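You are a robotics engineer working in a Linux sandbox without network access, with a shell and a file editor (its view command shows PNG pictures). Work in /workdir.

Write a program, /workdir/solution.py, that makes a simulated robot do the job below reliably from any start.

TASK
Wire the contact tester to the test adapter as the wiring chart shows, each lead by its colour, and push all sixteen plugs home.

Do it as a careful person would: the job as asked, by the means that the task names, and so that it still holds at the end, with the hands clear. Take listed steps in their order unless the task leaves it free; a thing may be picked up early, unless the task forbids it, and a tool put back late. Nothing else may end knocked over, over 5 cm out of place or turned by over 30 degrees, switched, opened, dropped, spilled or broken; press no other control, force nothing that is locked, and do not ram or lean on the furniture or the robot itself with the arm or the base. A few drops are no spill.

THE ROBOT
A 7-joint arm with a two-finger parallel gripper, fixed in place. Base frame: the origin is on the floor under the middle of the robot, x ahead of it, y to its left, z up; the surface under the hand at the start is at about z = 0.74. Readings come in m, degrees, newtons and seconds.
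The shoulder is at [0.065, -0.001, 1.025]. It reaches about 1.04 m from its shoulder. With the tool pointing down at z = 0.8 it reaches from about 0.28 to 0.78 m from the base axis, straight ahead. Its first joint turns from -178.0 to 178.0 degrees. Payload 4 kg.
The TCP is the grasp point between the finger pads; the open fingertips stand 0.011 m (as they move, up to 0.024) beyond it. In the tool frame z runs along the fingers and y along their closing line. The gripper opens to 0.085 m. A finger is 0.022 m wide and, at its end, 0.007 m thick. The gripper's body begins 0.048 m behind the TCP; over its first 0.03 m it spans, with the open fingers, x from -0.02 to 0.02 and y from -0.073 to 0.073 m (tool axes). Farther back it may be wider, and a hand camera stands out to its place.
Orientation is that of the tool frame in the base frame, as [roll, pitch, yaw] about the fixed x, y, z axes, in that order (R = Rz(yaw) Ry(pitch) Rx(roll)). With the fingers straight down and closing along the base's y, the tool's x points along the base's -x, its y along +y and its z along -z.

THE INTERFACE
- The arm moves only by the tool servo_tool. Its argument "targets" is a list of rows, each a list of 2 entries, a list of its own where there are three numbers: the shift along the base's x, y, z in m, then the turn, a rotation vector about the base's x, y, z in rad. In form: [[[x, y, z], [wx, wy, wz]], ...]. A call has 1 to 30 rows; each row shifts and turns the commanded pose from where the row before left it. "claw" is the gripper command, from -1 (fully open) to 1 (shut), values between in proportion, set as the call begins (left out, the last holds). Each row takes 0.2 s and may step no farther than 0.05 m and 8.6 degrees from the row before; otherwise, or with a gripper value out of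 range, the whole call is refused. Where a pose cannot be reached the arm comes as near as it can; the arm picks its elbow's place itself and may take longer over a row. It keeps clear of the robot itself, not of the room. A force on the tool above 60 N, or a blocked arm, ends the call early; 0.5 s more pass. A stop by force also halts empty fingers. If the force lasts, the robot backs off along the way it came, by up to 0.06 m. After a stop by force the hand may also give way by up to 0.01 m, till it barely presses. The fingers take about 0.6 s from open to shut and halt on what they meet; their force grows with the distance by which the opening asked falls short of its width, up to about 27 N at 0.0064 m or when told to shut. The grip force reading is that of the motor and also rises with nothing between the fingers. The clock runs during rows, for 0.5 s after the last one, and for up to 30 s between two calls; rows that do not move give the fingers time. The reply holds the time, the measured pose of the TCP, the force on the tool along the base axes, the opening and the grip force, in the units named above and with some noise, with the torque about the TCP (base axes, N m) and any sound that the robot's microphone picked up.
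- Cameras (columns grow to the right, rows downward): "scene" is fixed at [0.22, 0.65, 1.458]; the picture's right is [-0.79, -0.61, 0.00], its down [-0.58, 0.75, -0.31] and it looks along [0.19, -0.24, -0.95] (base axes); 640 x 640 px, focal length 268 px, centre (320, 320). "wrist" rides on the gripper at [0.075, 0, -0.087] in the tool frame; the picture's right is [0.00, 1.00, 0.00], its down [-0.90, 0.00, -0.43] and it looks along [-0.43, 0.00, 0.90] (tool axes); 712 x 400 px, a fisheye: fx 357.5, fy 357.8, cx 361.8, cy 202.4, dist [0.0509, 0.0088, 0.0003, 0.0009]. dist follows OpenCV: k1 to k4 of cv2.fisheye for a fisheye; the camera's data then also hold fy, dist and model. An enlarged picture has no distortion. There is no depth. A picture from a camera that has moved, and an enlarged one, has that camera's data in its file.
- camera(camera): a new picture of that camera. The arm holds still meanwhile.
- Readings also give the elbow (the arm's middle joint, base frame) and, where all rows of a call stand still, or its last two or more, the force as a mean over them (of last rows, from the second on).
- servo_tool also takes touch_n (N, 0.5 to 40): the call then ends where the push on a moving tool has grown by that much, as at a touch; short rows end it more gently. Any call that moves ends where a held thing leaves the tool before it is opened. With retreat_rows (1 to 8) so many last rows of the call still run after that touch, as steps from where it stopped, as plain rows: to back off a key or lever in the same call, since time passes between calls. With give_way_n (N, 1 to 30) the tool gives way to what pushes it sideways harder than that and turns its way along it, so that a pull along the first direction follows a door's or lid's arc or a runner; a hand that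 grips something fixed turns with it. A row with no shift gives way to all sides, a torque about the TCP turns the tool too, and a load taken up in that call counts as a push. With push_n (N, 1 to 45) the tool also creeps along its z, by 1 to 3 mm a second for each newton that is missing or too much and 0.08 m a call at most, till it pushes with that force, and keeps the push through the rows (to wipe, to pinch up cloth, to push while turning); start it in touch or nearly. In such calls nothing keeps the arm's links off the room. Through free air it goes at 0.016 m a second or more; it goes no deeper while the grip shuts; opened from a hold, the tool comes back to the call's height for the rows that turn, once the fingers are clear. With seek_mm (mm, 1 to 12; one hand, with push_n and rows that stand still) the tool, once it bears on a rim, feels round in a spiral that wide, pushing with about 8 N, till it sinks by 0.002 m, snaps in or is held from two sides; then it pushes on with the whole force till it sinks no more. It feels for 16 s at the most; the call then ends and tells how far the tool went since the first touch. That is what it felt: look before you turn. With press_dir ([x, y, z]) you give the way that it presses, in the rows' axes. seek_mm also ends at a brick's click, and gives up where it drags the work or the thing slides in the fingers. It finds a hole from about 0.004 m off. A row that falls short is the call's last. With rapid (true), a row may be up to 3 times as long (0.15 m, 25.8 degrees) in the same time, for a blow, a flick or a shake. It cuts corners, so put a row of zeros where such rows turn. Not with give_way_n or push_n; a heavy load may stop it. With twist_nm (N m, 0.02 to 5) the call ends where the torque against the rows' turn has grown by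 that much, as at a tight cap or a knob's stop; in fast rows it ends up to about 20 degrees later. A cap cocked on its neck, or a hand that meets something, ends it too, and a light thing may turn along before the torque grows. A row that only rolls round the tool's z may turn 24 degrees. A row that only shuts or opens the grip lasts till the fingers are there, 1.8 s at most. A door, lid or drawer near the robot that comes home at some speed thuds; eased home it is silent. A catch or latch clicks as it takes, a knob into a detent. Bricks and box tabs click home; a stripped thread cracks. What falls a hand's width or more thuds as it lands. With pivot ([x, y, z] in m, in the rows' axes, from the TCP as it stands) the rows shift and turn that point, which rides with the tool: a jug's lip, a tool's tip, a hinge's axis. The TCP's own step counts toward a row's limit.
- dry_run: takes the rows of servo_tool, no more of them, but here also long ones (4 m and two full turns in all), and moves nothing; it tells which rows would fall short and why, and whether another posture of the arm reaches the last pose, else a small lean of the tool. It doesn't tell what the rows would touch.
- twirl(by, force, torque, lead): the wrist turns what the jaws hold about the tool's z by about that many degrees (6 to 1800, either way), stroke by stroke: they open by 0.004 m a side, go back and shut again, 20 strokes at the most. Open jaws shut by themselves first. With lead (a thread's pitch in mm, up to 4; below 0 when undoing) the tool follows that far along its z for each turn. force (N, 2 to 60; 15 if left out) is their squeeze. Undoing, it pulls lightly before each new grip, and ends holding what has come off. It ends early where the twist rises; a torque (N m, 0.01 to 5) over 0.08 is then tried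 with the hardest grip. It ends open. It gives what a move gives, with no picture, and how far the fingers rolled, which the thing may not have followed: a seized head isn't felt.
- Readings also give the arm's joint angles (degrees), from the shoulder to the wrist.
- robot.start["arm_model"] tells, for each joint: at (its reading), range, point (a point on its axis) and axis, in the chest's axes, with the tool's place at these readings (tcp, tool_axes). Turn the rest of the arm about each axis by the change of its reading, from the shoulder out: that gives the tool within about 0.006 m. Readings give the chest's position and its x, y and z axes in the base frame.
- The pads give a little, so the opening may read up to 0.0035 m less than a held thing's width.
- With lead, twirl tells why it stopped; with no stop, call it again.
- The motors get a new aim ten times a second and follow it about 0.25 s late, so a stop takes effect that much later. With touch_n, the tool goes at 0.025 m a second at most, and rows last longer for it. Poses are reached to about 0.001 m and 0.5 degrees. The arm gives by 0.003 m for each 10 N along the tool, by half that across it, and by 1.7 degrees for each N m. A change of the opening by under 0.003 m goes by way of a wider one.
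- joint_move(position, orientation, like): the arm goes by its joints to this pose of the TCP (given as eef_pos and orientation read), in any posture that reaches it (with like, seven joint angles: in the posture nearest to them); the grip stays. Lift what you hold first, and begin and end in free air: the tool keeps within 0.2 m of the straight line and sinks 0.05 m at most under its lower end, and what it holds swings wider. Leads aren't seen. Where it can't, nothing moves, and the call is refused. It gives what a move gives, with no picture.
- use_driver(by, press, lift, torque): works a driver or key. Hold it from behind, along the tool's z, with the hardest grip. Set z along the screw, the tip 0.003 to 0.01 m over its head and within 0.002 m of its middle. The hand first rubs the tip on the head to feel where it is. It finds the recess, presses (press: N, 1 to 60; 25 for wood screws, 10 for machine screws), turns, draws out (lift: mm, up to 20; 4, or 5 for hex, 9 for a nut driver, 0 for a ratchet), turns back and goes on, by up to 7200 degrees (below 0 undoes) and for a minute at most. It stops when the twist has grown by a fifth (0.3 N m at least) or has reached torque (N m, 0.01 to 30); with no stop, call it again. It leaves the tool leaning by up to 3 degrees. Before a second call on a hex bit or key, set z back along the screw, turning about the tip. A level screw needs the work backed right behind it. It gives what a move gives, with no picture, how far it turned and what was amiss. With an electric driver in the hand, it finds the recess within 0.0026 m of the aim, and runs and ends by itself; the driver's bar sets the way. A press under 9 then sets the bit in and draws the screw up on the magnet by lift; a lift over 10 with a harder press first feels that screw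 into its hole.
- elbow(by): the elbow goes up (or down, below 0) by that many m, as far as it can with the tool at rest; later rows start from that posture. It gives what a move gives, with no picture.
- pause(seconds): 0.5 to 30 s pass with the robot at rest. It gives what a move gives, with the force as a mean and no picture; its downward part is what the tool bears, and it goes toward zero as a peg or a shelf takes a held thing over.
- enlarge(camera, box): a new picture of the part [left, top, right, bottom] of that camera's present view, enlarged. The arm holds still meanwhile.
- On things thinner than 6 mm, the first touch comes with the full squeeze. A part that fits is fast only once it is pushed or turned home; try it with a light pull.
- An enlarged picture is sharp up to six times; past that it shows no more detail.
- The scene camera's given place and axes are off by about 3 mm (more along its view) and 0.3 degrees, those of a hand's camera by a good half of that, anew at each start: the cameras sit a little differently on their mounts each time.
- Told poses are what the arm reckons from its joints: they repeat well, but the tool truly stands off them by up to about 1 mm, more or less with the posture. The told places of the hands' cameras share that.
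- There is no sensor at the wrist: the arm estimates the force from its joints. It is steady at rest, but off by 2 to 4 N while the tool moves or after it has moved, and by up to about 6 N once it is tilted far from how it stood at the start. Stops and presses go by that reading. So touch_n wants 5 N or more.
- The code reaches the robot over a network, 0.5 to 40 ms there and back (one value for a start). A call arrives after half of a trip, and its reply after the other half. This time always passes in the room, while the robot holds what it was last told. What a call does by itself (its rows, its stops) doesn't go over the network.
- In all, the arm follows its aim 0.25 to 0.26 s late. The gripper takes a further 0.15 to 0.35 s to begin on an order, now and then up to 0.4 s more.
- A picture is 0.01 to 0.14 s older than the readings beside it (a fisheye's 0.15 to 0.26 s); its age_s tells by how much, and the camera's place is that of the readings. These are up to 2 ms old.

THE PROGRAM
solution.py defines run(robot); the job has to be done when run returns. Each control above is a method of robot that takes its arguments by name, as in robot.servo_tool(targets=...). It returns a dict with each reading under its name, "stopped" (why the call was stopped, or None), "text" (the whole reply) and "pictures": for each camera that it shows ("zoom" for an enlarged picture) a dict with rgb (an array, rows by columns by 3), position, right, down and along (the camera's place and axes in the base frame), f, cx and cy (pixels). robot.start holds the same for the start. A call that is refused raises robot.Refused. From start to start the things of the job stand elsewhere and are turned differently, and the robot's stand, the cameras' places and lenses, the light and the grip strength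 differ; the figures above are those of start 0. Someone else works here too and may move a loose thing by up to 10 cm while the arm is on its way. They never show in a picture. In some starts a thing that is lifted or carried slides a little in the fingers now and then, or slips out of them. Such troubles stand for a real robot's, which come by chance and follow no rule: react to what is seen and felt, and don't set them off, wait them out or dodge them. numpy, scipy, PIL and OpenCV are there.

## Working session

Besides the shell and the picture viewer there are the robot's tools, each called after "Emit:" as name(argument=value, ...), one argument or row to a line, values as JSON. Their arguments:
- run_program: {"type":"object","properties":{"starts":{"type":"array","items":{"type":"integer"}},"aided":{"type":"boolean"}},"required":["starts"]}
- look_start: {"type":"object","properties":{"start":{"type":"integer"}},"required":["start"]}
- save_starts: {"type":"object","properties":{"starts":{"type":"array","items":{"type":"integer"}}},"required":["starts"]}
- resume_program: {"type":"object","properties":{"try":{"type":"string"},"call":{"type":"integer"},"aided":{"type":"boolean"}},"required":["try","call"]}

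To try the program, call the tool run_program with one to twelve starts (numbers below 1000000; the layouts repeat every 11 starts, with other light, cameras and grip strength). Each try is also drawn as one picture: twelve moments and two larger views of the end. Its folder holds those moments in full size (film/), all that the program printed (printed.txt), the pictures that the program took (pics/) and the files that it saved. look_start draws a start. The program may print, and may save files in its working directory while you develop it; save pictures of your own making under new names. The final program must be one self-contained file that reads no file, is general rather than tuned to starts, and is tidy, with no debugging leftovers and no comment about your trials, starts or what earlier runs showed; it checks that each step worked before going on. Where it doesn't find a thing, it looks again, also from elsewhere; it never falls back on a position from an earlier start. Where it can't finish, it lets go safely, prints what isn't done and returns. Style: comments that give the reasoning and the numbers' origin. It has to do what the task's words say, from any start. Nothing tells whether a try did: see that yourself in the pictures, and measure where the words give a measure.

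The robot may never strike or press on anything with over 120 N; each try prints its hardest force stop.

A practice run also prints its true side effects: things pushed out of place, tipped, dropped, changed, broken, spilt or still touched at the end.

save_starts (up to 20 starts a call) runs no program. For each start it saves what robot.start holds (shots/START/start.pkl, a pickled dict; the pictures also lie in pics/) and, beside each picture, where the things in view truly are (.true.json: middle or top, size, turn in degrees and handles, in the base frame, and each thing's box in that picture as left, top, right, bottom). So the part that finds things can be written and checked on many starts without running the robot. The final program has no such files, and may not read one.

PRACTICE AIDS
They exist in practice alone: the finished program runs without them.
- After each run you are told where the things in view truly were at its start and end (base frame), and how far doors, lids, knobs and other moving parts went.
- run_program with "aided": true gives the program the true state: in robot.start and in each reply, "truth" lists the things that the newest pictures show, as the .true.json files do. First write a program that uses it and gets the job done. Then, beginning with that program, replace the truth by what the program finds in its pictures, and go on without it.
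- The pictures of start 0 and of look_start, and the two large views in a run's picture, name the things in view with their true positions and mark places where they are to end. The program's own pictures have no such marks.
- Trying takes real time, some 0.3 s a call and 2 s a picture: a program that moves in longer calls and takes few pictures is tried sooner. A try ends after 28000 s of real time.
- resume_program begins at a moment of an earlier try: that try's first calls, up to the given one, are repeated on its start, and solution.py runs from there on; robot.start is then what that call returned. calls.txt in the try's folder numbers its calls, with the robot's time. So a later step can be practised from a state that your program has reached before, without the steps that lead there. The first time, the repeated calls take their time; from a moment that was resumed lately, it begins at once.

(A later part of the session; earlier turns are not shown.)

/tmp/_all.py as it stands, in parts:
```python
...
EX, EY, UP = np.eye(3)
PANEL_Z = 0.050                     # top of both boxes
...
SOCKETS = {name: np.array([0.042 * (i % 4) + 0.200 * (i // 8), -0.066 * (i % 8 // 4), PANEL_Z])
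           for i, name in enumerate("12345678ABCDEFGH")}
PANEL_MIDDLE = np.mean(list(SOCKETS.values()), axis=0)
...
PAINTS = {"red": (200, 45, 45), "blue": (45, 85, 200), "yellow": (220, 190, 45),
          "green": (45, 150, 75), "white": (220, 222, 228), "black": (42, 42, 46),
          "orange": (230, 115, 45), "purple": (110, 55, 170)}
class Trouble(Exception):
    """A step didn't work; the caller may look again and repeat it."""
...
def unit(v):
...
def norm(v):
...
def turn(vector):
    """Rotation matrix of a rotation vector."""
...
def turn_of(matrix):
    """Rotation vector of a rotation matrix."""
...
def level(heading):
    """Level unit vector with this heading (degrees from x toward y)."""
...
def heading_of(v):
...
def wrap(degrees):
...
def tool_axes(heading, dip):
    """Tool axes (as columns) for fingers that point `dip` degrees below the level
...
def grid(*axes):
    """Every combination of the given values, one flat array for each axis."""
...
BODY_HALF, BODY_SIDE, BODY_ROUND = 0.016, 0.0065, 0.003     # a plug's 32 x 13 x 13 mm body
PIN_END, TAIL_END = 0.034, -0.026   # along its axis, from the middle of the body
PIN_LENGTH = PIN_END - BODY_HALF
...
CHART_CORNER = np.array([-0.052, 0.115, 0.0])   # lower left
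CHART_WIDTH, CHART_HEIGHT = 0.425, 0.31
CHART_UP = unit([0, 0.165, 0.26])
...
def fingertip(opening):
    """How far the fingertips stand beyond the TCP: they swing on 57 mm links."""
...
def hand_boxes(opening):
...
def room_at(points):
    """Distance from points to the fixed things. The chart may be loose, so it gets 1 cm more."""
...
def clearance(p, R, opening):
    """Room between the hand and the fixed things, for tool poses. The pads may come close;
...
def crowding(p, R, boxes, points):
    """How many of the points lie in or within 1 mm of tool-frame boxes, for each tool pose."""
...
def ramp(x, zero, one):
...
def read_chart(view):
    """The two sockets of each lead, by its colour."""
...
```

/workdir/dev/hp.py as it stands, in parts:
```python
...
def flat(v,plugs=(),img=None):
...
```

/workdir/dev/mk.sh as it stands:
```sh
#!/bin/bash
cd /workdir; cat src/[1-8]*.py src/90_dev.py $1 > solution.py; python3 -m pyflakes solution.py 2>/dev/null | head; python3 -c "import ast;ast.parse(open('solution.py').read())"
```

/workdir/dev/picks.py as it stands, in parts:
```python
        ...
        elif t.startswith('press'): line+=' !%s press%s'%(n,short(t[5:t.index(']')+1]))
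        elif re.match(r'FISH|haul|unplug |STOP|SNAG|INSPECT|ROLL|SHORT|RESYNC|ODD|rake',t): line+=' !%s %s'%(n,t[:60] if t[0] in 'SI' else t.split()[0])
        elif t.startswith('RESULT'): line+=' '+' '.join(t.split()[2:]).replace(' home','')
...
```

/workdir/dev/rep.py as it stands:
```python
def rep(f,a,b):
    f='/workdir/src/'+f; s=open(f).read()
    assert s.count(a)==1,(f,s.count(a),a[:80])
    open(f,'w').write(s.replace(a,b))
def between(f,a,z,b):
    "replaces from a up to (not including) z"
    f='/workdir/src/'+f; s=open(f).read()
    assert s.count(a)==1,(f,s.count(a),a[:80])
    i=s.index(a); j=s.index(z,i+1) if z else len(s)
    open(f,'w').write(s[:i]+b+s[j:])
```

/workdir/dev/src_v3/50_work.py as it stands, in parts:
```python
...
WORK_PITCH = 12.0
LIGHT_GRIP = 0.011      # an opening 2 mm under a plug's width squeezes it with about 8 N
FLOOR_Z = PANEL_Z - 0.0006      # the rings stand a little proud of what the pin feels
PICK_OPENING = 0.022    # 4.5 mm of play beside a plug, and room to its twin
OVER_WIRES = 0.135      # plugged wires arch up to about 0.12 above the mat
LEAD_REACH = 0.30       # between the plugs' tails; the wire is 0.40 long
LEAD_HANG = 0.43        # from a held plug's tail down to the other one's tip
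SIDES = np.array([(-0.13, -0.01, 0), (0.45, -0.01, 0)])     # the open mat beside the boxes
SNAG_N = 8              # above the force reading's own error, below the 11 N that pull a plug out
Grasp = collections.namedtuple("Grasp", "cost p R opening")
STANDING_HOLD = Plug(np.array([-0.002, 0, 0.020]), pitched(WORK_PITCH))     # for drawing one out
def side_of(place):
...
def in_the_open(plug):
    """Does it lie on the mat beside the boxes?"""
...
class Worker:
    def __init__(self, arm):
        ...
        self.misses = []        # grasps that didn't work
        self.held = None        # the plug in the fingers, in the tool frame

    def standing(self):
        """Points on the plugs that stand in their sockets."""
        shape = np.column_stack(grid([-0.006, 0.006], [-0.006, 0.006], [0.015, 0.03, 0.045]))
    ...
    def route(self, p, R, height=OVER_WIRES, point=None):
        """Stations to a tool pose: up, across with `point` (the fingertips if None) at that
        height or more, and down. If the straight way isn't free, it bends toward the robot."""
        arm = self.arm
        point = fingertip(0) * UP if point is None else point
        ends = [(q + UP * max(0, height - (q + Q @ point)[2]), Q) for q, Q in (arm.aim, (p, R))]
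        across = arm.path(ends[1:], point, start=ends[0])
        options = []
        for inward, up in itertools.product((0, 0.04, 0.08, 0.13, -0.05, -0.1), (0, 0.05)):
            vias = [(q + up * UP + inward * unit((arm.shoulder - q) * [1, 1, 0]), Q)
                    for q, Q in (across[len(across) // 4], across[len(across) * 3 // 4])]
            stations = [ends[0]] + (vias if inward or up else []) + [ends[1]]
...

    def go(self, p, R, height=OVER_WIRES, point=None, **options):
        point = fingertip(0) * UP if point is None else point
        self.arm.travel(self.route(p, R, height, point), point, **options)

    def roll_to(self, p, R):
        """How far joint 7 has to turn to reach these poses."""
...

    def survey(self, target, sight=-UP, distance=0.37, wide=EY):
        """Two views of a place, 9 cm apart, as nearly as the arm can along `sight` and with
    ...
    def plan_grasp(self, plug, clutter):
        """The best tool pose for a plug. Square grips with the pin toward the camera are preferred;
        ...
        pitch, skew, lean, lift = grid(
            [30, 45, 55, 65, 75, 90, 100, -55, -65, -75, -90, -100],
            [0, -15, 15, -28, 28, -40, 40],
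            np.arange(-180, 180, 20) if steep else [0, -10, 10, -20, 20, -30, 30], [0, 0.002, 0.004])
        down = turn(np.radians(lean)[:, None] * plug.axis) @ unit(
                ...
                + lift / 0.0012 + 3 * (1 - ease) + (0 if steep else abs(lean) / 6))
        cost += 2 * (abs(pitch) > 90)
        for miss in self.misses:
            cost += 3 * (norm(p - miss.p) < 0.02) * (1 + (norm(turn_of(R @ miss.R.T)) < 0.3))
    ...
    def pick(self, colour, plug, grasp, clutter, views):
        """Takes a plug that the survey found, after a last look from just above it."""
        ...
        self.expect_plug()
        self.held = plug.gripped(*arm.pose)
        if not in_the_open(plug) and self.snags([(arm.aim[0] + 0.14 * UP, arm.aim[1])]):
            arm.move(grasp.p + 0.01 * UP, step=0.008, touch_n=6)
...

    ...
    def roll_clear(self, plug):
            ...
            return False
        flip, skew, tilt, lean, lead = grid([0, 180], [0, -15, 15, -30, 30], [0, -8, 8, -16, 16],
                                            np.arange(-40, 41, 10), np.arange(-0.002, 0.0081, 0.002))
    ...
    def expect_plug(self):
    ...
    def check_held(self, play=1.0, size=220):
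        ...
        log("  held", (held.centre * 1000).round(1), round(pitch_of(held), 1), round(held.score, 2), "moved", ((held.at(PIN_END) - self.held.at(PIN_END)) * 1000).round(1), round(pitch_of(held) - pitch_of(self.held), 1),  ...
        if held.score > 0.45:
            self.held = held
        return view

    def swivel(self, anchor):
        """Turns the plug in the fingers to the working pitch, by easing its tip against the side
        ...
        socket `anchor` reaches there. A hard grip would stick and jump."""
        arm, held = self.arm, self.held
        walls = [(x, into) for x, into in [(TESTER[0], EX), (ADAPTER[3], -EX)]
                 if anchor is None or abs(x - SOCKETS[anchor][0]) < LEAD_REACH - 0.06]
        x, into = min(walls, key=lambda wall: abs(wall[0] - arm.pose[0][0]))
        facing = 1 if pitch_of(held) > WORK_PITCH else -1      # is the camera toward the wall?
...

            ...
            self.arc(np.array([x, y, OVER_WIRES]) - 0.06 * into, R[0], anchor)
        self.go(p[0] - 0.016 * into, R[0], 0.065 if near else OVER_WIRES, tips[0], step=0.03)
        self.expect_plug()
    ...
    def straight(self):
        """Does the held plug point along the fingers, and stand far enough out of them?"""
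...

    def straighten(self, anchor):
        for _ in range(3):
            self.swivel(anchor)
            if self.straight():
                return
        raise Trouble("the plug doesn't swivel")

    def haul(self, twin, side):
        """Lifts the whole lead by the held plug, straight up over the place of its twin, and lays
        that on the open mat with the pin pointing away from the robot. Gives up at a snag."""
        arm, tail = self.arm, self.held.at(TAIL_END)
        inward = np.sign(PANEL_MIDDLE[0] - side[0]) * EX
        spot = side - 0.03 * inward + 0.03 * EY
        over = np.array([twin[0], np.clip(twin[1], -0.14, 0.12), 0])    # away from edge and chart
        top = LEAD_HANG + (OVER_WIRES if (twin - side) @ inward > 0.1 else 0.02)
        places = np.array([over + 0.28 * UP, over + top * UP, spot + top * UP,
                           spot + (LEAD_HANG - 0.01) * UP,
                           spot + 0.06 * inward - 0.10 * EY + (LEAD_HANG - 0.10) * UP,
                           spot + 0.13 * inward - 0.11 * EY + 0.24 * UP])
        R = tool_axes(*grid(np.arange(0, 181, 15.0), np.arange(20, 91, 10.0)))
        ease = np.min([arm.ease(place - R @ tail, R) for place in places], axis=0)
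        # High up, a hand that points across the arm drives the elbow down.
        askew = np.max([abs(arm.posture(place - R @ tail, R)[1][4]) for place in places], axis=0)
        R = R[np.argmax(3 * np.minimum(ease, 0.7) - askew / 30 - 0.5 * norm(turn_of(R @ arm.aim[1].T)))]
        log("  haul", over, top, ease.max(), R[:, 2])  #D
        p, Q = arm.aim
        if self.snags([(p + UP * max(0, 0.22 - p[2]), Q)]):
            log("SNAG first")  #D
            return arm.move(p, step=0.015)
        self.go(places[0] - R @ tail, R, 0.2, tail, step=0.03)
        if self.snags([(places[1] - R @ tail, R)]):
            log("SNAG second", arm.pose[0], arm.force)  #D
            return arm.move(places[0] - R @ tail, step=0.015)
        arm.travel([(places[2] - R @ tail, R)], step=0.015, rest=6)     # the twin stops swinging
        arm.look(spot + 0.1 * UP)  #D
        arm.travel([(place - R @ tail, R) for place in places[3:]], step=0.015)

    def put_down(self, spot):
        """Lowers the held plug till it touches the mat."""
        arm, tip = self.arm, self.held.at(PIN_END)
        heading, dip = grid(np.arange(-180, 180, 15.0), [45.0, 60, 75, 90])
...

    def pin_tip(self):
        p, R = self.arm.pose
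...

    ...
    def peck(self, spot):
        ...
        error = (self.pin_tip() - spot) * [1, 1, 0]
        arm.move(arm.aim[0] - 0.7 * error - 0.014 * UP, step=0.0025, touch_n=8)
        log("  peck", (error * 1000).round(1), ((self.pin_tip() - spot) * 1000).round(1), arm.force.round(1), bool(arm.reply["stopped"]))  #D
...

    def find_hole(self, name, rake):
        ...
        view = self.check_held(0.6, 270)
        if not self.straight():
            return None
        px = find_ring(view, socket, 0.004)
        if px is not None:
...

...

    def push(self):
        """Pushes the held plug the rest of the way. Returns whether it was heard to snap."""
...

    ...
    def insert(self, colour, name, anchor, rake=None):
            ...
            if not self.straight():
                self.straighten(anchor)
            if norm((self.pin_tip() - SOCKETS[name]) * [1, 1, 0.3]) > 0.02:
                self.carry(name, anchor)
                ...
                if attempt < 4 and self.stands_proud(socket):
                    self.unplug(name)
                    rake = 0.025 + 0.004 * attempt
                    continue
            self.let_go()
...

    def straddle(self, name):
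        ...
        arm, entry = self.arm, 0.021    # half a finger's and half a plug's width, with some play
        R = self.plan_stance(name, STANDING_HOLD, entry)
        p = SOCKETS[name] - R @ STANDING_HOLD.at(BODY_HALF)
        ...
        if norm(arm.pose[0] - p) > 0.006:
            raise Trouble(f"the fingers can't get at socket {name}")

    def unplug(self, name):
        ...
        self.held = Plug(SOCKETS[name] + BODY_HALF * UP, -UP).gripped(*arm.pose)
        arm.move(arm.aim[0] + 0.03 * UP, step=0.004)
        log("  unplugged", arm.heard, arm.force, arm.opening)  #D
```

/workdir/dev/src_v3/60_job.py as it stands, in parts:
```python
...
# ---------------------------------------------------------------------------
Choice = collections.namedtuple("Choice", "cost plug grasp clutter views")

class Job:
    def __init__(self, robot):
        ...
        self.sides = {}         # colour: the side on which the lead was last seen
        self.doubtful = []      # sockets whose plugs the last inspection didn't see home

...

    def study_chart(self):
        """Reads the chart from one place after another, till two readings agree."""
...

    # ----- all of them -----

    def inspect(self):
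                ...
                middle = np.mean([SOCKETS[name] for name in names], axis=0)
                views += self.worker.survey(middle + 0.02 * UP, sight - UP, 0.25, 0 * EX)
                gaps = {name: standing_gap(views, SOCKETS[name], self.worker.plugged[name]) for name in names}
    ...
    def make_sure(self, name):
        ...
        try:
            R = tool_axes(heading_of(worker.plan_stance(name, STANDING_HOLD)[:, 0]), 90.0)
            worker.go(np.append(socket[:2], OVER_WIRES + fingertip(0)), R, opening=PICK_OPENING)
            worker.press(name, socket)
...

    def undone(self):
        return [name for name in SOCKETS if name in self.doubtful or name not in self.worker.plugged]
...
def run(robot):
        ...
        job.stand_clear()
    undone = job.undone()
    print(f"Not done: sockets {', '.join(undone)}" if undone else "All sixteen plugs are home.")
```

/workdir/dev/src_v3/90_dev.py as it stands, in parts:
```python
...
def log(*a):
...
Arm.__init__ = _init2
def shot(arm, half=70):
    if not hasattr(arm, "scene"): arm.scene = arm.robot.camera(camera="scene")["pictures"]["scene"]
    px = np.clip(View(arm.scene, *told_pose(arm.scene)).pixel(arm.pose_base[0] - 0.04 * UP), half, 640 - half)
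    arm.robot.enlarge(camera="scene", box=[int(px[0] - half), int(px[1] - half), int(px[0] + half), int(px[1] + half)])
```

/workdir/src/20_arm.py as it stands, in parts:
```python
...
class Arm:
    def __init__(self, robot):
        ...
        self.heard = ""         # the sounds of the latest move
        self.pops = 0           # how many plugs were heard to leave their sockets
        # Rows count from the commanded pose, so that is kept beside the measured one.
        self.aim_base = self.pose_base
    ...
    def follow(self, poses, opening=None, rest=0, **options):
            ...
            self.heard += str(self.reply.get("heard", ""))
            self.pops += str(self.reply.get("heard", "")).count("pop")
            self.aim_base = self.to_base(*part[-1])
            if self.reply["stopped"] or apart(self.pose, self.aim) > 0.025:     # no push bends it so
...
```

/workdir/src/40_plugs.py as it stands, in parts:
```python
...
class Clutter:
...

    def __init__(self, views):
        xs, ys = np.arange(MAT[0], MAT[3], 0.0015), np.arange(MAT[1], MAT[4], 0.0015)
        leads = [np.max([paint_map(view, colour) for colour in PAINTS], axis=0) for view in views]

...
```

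```bash
cd /workdir/dev; cat > t2.py <<'E'
from rep import *
rep('20_arm.py','''        self.pops = 0           # how many plugs were heard to leave their sockets
''','''        self.popped = False     # was a plug heard to leave its socket?
''')
rep('20_arm.py','''            self.pops += str(self.reply.get("heard", "")).count("pop")
''','''            self.popped |= "pop" in self.heard
''')
rep('40_plugs.py','''    def __init__(self, views):
        xs, ys''','''    def __init__(self, views, colours=PAINTS):
        xs, ys''')
rep('40_plugs.py','''for colour in PAINTS], axis=0) for view in views]''','''for colour in colours], axis=0) for view in views]''')
W='50_work.py'
rep(W,'''SNAG_N = 8              # above the force reading's own error, below the 11 N that pull a plug out
''','')
rep(W,'''LEAD_REACH = 0.30 ''','''WIRES_TAUT = 0.24       # a plugged wire that hangs on the hand is taut before the TCP is so high
LEAD_REACH = 0.30 ''')
rep(W,'''        self.held = None        # the plug in the fingers, in the tool frame
''','''        self.held = None        # the plug in the fingers, in the tool frame
        self.unwound = 0.0      # the hand's heading as it took that plug
        self.lying = np.zeros((0, 3))   # points of the other leads that lie on the mat
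''')
between(W,'''    def go(self''','''    def roll_to''','''    def go(self, p, R, height=OVER_WIRES, point=None, **options):
        point = fingertip(0) * UP if point is None else point
        self.arm.travel(self.route(p, R, height, point), point, feel=self.held is not None, **options)

''')
rep(W,'''        arm = self.arm
        heading, dip = grid(np.arange(-60, 250, 10.0), np.arange(15, 101, 5.0))
''','''        arm = self.arm
        if arm.contorted():     # a joint move swings wide, so it starts high and far from the chart
            log("CONTORTED", arm.joints)  #D
            place = np.clip(arm.aim[0], (-0.1, -0.15, 0.32), (0.4, -0.05, 0.4))
            arm.move(place, step=0.02)
            arm.change_posture(*arm.within_reach(place, np.zeros(3), tool_axes(90.0, 75.0)))
        heading, dip = grid(np.arange(-60, 250, 10.0), np.arange(25, 101, 5.0))
''')
rep(W,'''[30, 45, 55, 65, 75, 90, 100, -55, -65, -75, -90, -100]''','''[30, 45, 55, 65, 75, 90, 100, 112, 124, 135, -55, -65, -75, -90, -100]''')
rep(W,'''if steep else [0, -10, 10, -20, 20, -30, 30], [0, 0.002, 0.004])''','''if steep else np.arange(-40, 41, 10), [0, 0.002, 0.004])''')
rep(W,'''        cost += 2 * (abs(pitch) > 90)
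''','''        cost += 2 * (abs(pitch) > 90) + 4 * (pitch > STEEPEST_PITCH)
''')
rep(W,'''LIGHT_GRIP = 0.011 ''','''STEEPEST_PITCH = 108    # beyond it, the camera would hit the box while the plug is swivelled
LIGHT_GRIP = 0.011 ''')
between(W,'''        self.held = plug.gripped(*arm.pose)
        if not in_the_open''','''        flip, skew, tilt''','''        self.held, self.unwound = plug.gripped(*arm.pose), self.heading()
        if not in_the_open(plug):
            try:
                arm.travel([(arm.aim[0] + 0.14 * UP, arm.aim[1])], step=0.015, feel=True)
            except Snag:        # a plugged wire is in the grip too, so the plug goes back
                arm.move(grasp.p + 0.01 * UP, step=0.008, touch_n=6)
                self.held = None
                raise

    def roll_clear(self, plug, clutter):
        """Rolls a plug that lies along a wall or another plug away from it, under the shut
        fingertips. Each stroke turns it onto its next flat. Returns whether it did."""
        arm, across = self.arm, unit(np.cross(UP, plug.axis))
        top, others = np.append(plug.centre[:2], 2 * BODY_SIDE), clutter.around(plug)[1]

        def room_beside(shift):     # a finger needs 38 mm to a wall, but only 20 to a plug
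            place = top + shift * across
            return np.min(norm(others - place) + 0.018, initial=room_at(place + 0.032 * UP))

        before, room, after = map(room_beside, (-0.002, 0, 0.002))
        if plug.centre[2] > 0.025 or not 0.004 < room < 0.038 or abs(after - before) < 0.002:
            return False
        across *= np.sign(after - before)
        if room_beside(0.03) < 0.025:       # it lies in a slot
            return False
''')
between(W,'''        if held.score > 0.45:
            self.held = held''','''    def swivel''','''        jumped = self.held.score > 0.55 and norm(held.at(PIN_END) - self.held.at(PIN_END)) > 0.004
        if held.score > 0.45 and (not jumped or has_moved(view, self.held, held)):
            self.held = held
        return view

''')
rep(W,'''        arm, held = self.arm, self.held
        walls =''','''        arm, held = self.arm, self.held
        if abs(pitch_of(held)) > STEEPEST_PITCH:
            raise Trouble("the plug has to be put down and taken anew")
        walls =''')
rep(W,'''0.065 if near else OVER_WIRES, tips[0], step=0.03)''','''0.065 if near else OVER_WIRES, tips[0], step=0.02)''')
between(W,'''    def straighten(self''','''    def pin_tip(self''','''    def straighten(self, anchor):
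        for _ in range(3):
            if not self.straight():
                self.swivel(anchor)
        if not self.straight():
            raise Trouble("the plug doesn't swivel")

    def free_spot(self, side):
        """A place near the middle of a side of the mat where no other lead lies."""
        shifts = np.column_stack(grid([0, 0.02, 0.04], np.arange(-0.08, 0.06, 0.01), [0]))
        spots = side + 0.02 * EY + shifts * [np.sign(side[0] - PANEL_MIDDLE[0]), 1, 1]
        crowd = ramp(norm(spots[:, None] - self.lying), 0.055, 0.02).sum(axis=1)
        return spots[np.argmin(crowd / 10 + norm(shifts) / 0.03)]

    def haul(self, twin, side):
        """Lifts the whole lead by the held plug, straight up over the place of its twin, and lays
        that on the open mat, about at the place returned. Left alone, a twin is dragged against a
        box or the chart. The hand leaves toward the robot, so the twin's pin points away from it."""
        arm, tail = self.arm, self.held.at(TAIL_END)
        inward, rest = np.sign(PANEL_MIDDLE[0] - side[0]) * EX, self.free_spot(side)
        spot = rest - 0.03 * inward + 0.01 * EY     # it topples and slides that far
        over = np.array([twin[0], np.clip(twin[1], -0.12, 0.11), 0])    # away from edge and chart
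        top = LEAD_HANG + (OVER_WIRES if (twin - side) @ inward > 0.1 else 0.03)
        places = np.array([over + 0.28 * UP, over + top * UP, spot + top * UP,
                           spot + (LEAD_HANG - 0.01) * UP,
                           spot + 0.06 * inward - 0.10 * EY + (LEAD_HANG - 0.10) * UP,
                           spot + 0.13 * inward - 0.11 * EY + 0.24 * UP])
        R = tool_axes(*grid(np.arange(0, 181, 15.0), np.arange(20, 91, 10.0)))
        ease = np.min([arm.ease(place - R @ tail, R) for place in places], axis=0)
        # High up, a hand that points across the arm drives the elbow down.
        askew = np.max([abs(arm.posture(place - R @ tail, R)[1][4]) for place in places], axis=0)
        R = R[np.argmax(3 * np.minimum(ease, 0.7) - askew / 30 - 0.5 * norm(turn_of(R @ arm.aim[1].T)))]
        log("  haul", over, rest, top, ease.max(), R[:, 2])  #D
        p, Q = arm.aim
        stations = [arm.within_reach(p + UP * max(0, 0.2 - p[2]), np.zeros(3), Q)]
        stations += [arm.within_reach(place, tail, R) for place in places]
        with contextlib.suppress(Snag):
            arm.travel(stations[:4], step=0.02, rest=4, feel=True)      # the twin stops swinging
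            shot(arm)  #D
            arm.travel(stations[4:], step=0.015)
        return rest

    def put_down(self, side):
        """Lays the held plug on the mat, as level as the hand can hold it."""
        arm, held = self.arm, self.held
        R = tool_axes(*grid(np.arange(-180, 180, 15.0), np.arange(45, 136, 10.0)))
        ends = [held.at(PIN_END), held.at(TAIL_END)] + [fingertip(0) * UP + x * EX for x in (-0.011, 0.011)]
        lowest = np.min([(R @ end)[:, 2] for end in ends] + [(R @ held.centre)[:, 2] - BODY_SIDE], axis=0)
        p = self.free_spot(side) - (R @ held.centre) * [1, 1, 0] + (0.003 - lowest[:, None]) * UP
        cost = (3 * abs((R @ held.axis)[:, 2]) + self.roll_to(p, R) / 45 + 100 * (arm.ease(p, R) < 0.1)
                + 100 * (clearance(p, R, PICK_OPENING) < 0.001))
        i = cost.argmin()
        self.go(p[i] + 0.02 * UP, R[i], point=held.at(PIN_END), step=0.02)
        arm.move(p[i], step=0.004, touch_n=6)

    def let_go(self, opening=PICK_OPENING):
        """Opens the fingers and draws them straight up out of the wires. If one hangs on the hand,
        it goes down again and rolls out from under it."""
        arm, self.held = self.arm, None
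        if abs(arm.opening - opening) > 0.002:
            arm.grip(opening)
        p, R = arm.aim
        p = p - 0.02 * R[:, 2]
        over, high = (p + UP * max(0, z - p[2]) for z in (OVER_WIRES, WIRES_TAUT))
        for roll in (0, 70, -70, 140, -140):
            Q = turn(np.radians(roll) * UP) @ R
            stations = [] if roll else [(p, R)]
            stations += [arm.within_reach(over, np.zeros(3), axes) for axes in (arm.aim[1], Q)]
            stations.append(arm.within_reach(high, np.zeros(3), Q))
            with contextlib.suppress(Snag):
                return arm.travel(stations, step=0.015, rest=0, feel=True)

    # ----- plugging in -----

    def plan_stance(self, name, held, anchor, entry=0.0):
        """Tool axes with a held plug upright over a socket, and room for the hand `entry` farther
        ahead too. The wire leaves the hand at the back, so that should be toward the lead's other
        end, in socket `anchor` or on the mat; the camera should look past the standing plugs."""
        arm = self.arm
        heading = np.arange(-180, 180, 5.0)
        trailing = heading_of(SOCKETS[name] - (SOCKETS[anchor] if anchor else side_of(SOCKETS[name])))
        R = tool_axes(heading, np.full_like(heading, 90 + pitch_of(held)))
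        p = SOCKETS[name] - R @ held.at(BODY_HALF)
        ahead = p + entry * level(heading)
        ease = np.minimum(arm.ease(p, R), arm.ease(ahead + 0.11 * UP, R))
        boxes, standing = hand_boxes(PICK_OPENING), self.standing()
        standing = standing[norm((standing - SOCKETS[name])[:, :2]) > 0.01]
        cost = (3 * (1 - ease) + (wrap(heading - trailing) / 60) ** 2 + 100 * (ease < 0)
                + 100 * (clearance(ahead + 0.015 * UP, R, PICK_OPENING) < 0.005)
                + 5 * np.maximum(crowding(p, R, boxes, standing), crowding(ahead, R, boxes, standing))
                + 0.3 * np.sqrt(crowding(p, R, boxes, standing + 0.03 * UP))
                + 0.3 * np.sqrt(crowding(p, R, (0.01, -0.018, -0.06, 0.06, 0.018, 0.06), standing)))
        for miss in self.misses:
            cost += 5 * (norm(p - miss.p) < 0.02) * (norm(turn_of(R @ miss.R.T)) < 0.7)
        i = cost.argmin()
        log("  stance", name, heading[i], ease[i], cost[i])  #D
        return R[i]

    def arc(self, goal, R, anchor):
        """Brings the pin to a place over the wires in a high arc round the lead's other plug, so
        that no slack trails through the standing plugs. Rolling near the mat may have laid the wire
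        over a knuckle, so the hand first rolls back to how it took the plug."""
        arm, tip, Q = self.arm, self.held.at(PIN_END), self.arm.aim[1]
        places = np.linspace(self.pin_tip(), goal, 7)[[0, 0, 1, 2, 3, 4, 5]]
        away = norm((places - SOCKETS[anchor])[:, :2])
        # With both plugs upright, their tips are as far apart as their tails.
        places[:, 2] = PANEL_Z - PIN_LENGTH + np.sqrt(np.maximum(LEAD_REACH ** 2 - away ** 2, 0.1 ** 2))
        places[:2, 2] = np.maximum((0.085, OVER_WIRES), self.pin_tip()[2])
        unwound = turn(np.radians(self.unwound - self.heading()) * UP) @ Q
        stations = [arm.within_reach(place, tip, axes)
                    for place, axes in zip(places, [Q] + [unwound] * 2 + [R] * 4)]
        try:
            arm.travel(stations + [(goal - R @ tip, R)], tip, step=0.02, feel=True)
        except Snag:    # the straight way needs less slack
            self.go(goal - R @ tip, R, point=tip, step=0.02)
        self.unwound = self.heading()

    def carry(self, name, anchor):
        """Brings the pin over a socket."""
        R, tip = self.plan_stance(name, self.held, anchor), self.held.at(PIN_END)
        goal = SOCKETS[name] + (OVER_WIRES - PANEL_Z) * UP
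        if anchor:
            self.arc(goal, R, anchor)
        else:
            self.go(goal - R @ tip, R, point=tip, step=0.02)
        self.expect_plug()

''')
rep(W,'''- 0.7 * error - 0.014 * UP, step=0.0025''','''- 0.7 * error - 0.022 * UP, step=0.0025''')
rep(W,'''    def push(self):''','''    def sidestep(self, socket, way):
        """Brings the held plug back over a socket from one side. A wire that hangs in the air there
        then slides along its flank, instead of being pressed down under it."""
        places = socket + np.array([0.08 * UP, 0.08 * UP + way, 0.008 * UP + way, 0.008 * UP])
        self.arm.travel([self.upright(place) for place in places], step=0.015, feel=True)

    def push(self):''')
rep(W,'''                    self.unplug(name)
                    rake =''','''                    self.unplug(name)
                    self.sidestep(socket, 0.033 * EY * (-1) ** attempt)     # half way to the other row
                    rake =''')
rep(W,'''            if not self.straight():
                self.straighten(anchor)
            if norm''','''            self.straighten(anchor)
            if norm''')
rep(W,'''STANDING_HOLD, entry)''','''STANDING_HOLD, None, entry)''')
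rep(W,'''            raise Trouble(f"the fingers can't get at socket''','''            self.misses.append(Grasp(0, p, R, 0))
            raise Trouble(f"the fingers can't get at socket''')
rep(W,'''        arm.move(arm.aim[0] + 0.03 * UP, step=0.004)
''','''        self.unwound, popped = self.heading(), arm.popped
        arm.move(arm.aim[0] + 0.03 * UP, step=0.004)
        arm.popped = popped     # this one was meant
''')
J='60_job.py'
between(J,'''    def study_chart''','''    # ----- all of them''','''    def survey(self, *where):
        """Like the worker's survey, but with a second go; no views if the arm can't get there."""
        for _ in range(2):
            with contextlib.suppress(*self.mishaps):
                return self.worker.survey(*where)
            log("TROUBLE survey")  #D
        return []

    def study_chart(self):
        """Reads the chart from one place after another, till two readings agree."""
        middle, readings = CHART_CORNER + CHART_WIDTH / 2 * EX + 0.15 * CHART_UP, []
        for sight, distance in [((0, 1, -1.4), 0.42), ((0, 1, -0.9), 0.45), ((0.3, 1, -0.7), 0.5)]:
            for view in self.survey(middle, sight, distance, EX):
                with contextlib.suppress(Trouble):
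                    readings.append(read_chart(view))
                    if readings.count(readings[-1]) == 2:
                        return readings[-1]
        raise Trouble("the chart can't be read")

    def prepare(self):
        self.find_bench()
        self.chart = self.study_chart()
        log(self.chart)  #D
        surveys = [self.survey(side) for side in SIDES]
        for colour in self.chart:
            found = [views and find_plugs(views, colour)[:2] for views in surveys]
            self.sides[colour] = SIDES[np.argmax([sum(plug.score ** 4 for plug in plugs) for plugs in found])]

    # ----- one lead -----

    def anchor(self, colour):
        """A socket that has a plug of this lead in it, or None."""
        return next((name for name in self.chart[colour] if name in self.worker.plugged), None)

    def is_loose_plug(self, plug, colour, views):
        # Plugs in plain sight score over 0.7. On the boxes and the chart, look-alikes reach
        # about 0.62, and dark gaps more.
        limit = (0.5 if in_the_open(plug) else 0.64) + 0.12 * (colour == "black")
        standing = any(norm(plug.centre - SOCKETS[name] - 0.02 * UP) < 0.015 for name in self.worker.plugged)
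        return not standing and (plug.score > limit or plainly_outlined(views, plug))

    def search(self, colour):
        """Looks in one place after another; yields the loose plugs of a colour where it sees any."""
        side, lying = self.sides[colour], []
        outward = np.sign(side[0] - PANEL_MIDDLE[0]) * EX
        places = [(side, -UP), (PANEL_MIDDLE + 0.1 * outward, -UP), (PANEL_MIDDLE - 0.1 * outward, -UP),
                  (side - 0.12 * EY, (0, 0.5, -1)), (side + 0.12 * (outward + EY), -UP),
                  (SIDES.sum(axis=0) - side, -UP)]
        for views in filter(None, itertools.starmap(self.survey, places)):
            lying.append(Clutter(views, set(PAINTS) - {colour}).wires)
            self.worker.lying = np.vstack(lying)
            plugs = [plug for plug in find_plugs(views, colour) if self.is_loose_plug(plug, colour, views)]
            log(colour, "x", plugs)  #D
            if plugs:
                yield plugs, views

    def options(self, colour):
        """A Choice for each loose plug seen, the best first. It looks till it has a good one."""
        choices, anchor = [], self.anchor(colour)
        for plugs, views in self.search(colour):
            clutter = Clutter(views)
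            for plug in plugs[:1 if anchor else 2]:
                grasp = self.worker.plan_grasp(plug, clutter)
                cost = (grasp.cost if grasp else 100) + 20 * (not in_the_open(plug))
                choices.append(Choice(cost + 60 * max(0.7 - plug.score, 0), plug, grasp, clutter, views))
            if any(choice.cost < 20 for choice in choices) or (anchor and plugs[0].score > 0.72):
                break
        return sorted(choices, key=lambda choice: choice.cost)

    def fish(self, colour, place):
        """Fetches a plug that the fingers can't get at onto the open mat, by its plugged twin."""
        worker, anchor = self.worker, self.anchor(colour)
        log("FISH", colour, anchor, place)  #D
        self.sides[colour] = side_of(SOCKETS[anchor])
        worker.straddle(anchor)
        worker.unplug(anchor)
        worker.haul(place, self.sides[colour])
        worker.insert(colour, anchor, None)

    def advance(self, colour, step):
        """One step toward having both plugs of a lead in. A lead takes two steps if all goes well;
        after more, now and then another means is tried than the one that seems best."""
        worker, anchor, choices = self.worker, self.anchor(colour), self.options(colour)
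        # Grasps that cost over 7 are far askew, shallow or crowded, and often lose the plug.
        if choices and step % 3 and (choices[0].grasp is None or choices[0].grasp.cost > 7):
            if worker.roll_clear(choices[0].plug, choices[0].clutter):
                return None
        if anchor and (not choices or choices[0].cost > (26, 100)[step % 2] or step % 5 == 0):
            return self.fish(colour, choices[0].plug.centre if choices else SOCKETS[anchor])
        if not choices or choices[0].grasp is None:
            raise Trouble(f"no {colour} plug can be taken")
        _, plug, grasp, clutter, views = choices[0]
        self.sides[colour] = side = side_of(SOCKETS[anchor] if anchor else plug.centre)
        worker.pick(colour, plug, grasp, clutter, views)
        if not anchor:
            twin = max((other.plug for other in choices if norm(other.plug.centre - plug.centre) > 0.011),
                       key=score_of, default=None)
            # A twin that may lie among the standing plugs is lifted out before anything drags it.
            place = twin.centre if twin and in_the_open(twin) else worker.haul((twin or plug).centre, side)
            worker.straighten(None)
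            worker.haul(place, side)
        name = min(set(self.chart[colour]) - {anchor}, key=lambda name: abs(SOCKETS[name][0] - side[0]))
        worker.insert(colour, name, anchor)
        return worker.misses.clear()

    def recover(self, colour, mishap):
        """Empties the hand after a mishap, putting a plug down on the mat if it can."""
        worker, self.problems[colour] = self.worker, mishap
        log("TROUBLE", mishap)  #D
        shot(self.arm)  #D
        with contextlib.suppress(*self.mishaps):
            if worker.held is not None:
                worker.expect_plug()
                worker.put_down(self.sides[colour])
        with contextlib.suppress(*self.mishaps):
            worker.let_go()

''')
rep(J,'''        self.doubtful = []  ''','''        self.problems = {}      # colour: the latest mishap with that lead
        self.doubtful = []  ''')
rep(J,'views += self.worker.survey(middle','views += self.survey(middle')
between(J,'''        try:
            R = tool_axes(heading_of(worker.plan_stance''','''    def undone''','''        try:
            twin = next(other for other in self.chart[colour] if other != name)
            R = tool_axes(heading_of(worker.plan_stance(name, STANDING_HOLD, twin)[:, 0]), 90.0)
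            worker.go(np.append(socket[:2], OVER_WIRES + fingertip(0)), R, opening=PICK_OPENING)
            worker.press(name, socket)
            if not worker.stands_proud(socket):
                worker.let_go()
                return True
            worker.unplug(name)
            worker.insert(colour, name, self.anchor(colour), rake=0.025)
        except self.mishaps as mishap:
            self.recover(colour, mishap)
        return False

    def wire(self):
        """Connects the leads, those with the most slack first so that it lies under the others. Work
        on one lead can pull at another, so all are inspected and mended when a plug is heard to
        pop out, and at the end."""
        steps = collections.Counter()

        def rank(colour):       # a stubborn lead waits for the others after every six steps
            return steps[colour] // 6, norm(np.subtract(*map(SOCKETS.get, self.chart[colour]))).round(3)

        def open_leads():
            return [colour for colour, names in self.chart.items()
                    if steps[colour] < MOST_STEPS and not set(names) <= set(self.worker.plugged)]

        for _ in range(MOST_INSPECTIONS):
            while open_leads() and not self.arm.popped:
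                colour = min(open_leads(), key=rank)
                steps[colour] += 1
                try:
                    self.advance(colour, steps[colour])
                except self.mishaps as mishap:
                    self.recover(colour, mishap)
                if overdue(self.arm): return  #D
            self.arm.popped = False
            self.doubtful = [name for name in self.inspect() if not self.make_sure(name)]
            if not (open_leads() or self.doubtful or self.arm.popped):
                break

''')
rep(J,'''Choice = collections''','''MOST_STEPS, MOST_INSPECTIONS = 18, 10       # for one lead, and in all; then it gives up
Choice = collections''')
rep(J,'''    undone = job.undone()
    print(f"Not done: sockets {', '.join(undone)}" if undone else "All sixteen plugs are home.")
''','''    undone = job.undone()
    print(f"Not done: sockets {', '.join(undone)}" if undone else "All sixteen plugs are home.")
    for colour, problem in job.problems.items():
        if set(job.chart[colour]) & set(undone):
            print(f"The {colour} lead: {problem}")
''')
rep('90_dev.py','''def shot(arm, half=70):''','''def overdue(arm): return arm.reply["time_s"] > 2700
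def shot(arm, half=90):''')
rep('90_dev.py','''    arm.robot.enlarge(camera="scene", box=[int(px[0] - half), int(px[1] - half), int(px[0] + half), int(px[1] + half)])''','''    r = arm.robot.enlarge(camera="scene", box=[int(px[0] - half), int(px[1] - half), int(px[0] + half), int(px[1] + half)])
    cv2.imwrite("shot_%04d.jpg" % _N[0], r["pictures"]["zoom"]["rgb"][..., ::-1])''')
rep('90_dev.py','''arm.pose_base[0] - 0.04 * UP)''','''np.append(arm.pose_base[0][:2], 0.37 + arm.pose_base[0][2] / 2))''')
E
python3 t2.py; ./mk.sh dev/e0.py; grep -n "def path" -A22 ../src/20_arm.py | head -30
```

```text
108:    def path(self, stations, point=(0, 0, 0), step=ROW_SHIFT, start=None):
109-        """Poses, a row apart, through the stations. `point` (tool frame) moves in straight
110-        lines, and the tool rolls the way round that spares joint 7 its stop."""
111-        poses = [start or self.aim]
112-        for p1, R1 in stations:
113-            p0, R0 = poses[-1]
114-            (lean0, roll0), (lean1, roll1) = self.lean_and_roll(p0, R0), self.lean_and_roll(p1, R1)
115-            if norm(turn_of(R1 @ R0.T)) < 0.2:
116-                roll1 = roll0 + wrap(roll1 - roll0)
117-            angle = np.hypot(np.degrees(norm(lean1 - lean0)), roll1 - roll0)
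118-            for count in itertools.count(max(1, int(max(norm(p1 - p0) / step, angle / ROW_TURN)))):
119-                t = np.linspace(0, 1, count + 1)[:, None]
120-                Rs = turn(lean0 + t * (lean1 - lean0)) @ tool_axes(
121-                    roll0 + t[:, 0] * (roll1 - roll0), np.full(count + 1, 90.0))
122-                ps = (1 - t) * (p0 + R0 @ point) + t * (p1 + R1 @ point) - Rs @ point
123-                turns = np.degrees(norm(turn_of(Rs[1:] @ Rs[:-1].transpose(0, 2, 1))))
124-                if norm(np.diff(ps, axis=0)).max() <= step * 1.05 and turns.max() <= ROW_TURN * 1.05:
125-                    break
126-            poses += list(zip(ps[1:], Rs[1:]))
127-        return poses[1:]
128-
129-    def rows(self, poses):
130-        poses = [self.aim_base] + [self.to_base(*pose) for pose in poses]
```

```bash
cd /workdir/dev; cat > t2.py <<'E'
from rep import *
W='50_work.py'
rep(W,'''            stations = [] if roll else [(p, R)]
            stations += [arm.within_reach(over, np.zeros(3), axes) for axes in (arm.aim[1], Q)]
''','''            stations = [(p, R), (over, R)]
            if roll:
                stations = [(over, arm.aim[1]), arm.within_reach(over, np.zeros(3), Q)]
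''')
rep(W,'''        jumped = self.held.score > 0.55 and norm(held.at(PIN_END) - self.held.at(PIN_END)) > 0.004
''','''        shift = np.cross(held.at(PIN_END) - self.held.at(PIN_END), unit(held.at(PIN_END) - self.arm.mount[0]))
        jumped = self.held.score > 0.5 and norm(shift) > 0.0015     # across the line of sight
''')
rep('90_dev.py','> 2700','> 3100')
E
python3 t2.py; ./mk.sh dev/e0.py; grep -c "" ../solution.py; grep -n "def options\|def free_spot\|def sidestep" ../solution.py
sed -i 's/FISH|haul|unplug |STOP|SNAG/FISH|TUG|CONTORTED|unplug |STOP|SNAG/; s/t\[:60\] if t\[0\] in .SI./t[:60] if t[0] in "SIT"/' picks.py; grep -n TUG picks.py | cut -c1-200
```

```text
1993
1429:    def free_spot(self, side):
1616:    def sidestep(self, socket, way):
1800:    def options(self, colour):
27:        elif re.match(r'FISH|TUG|CONTORTED|unplug |STOP|SNAG|INSPECT|ROLL|SHORT|RESYNC|ODD|rake',t): line+=' !%s %s'%(n,t[:60] if t[0] in "SIT" else t.split()[0])
```

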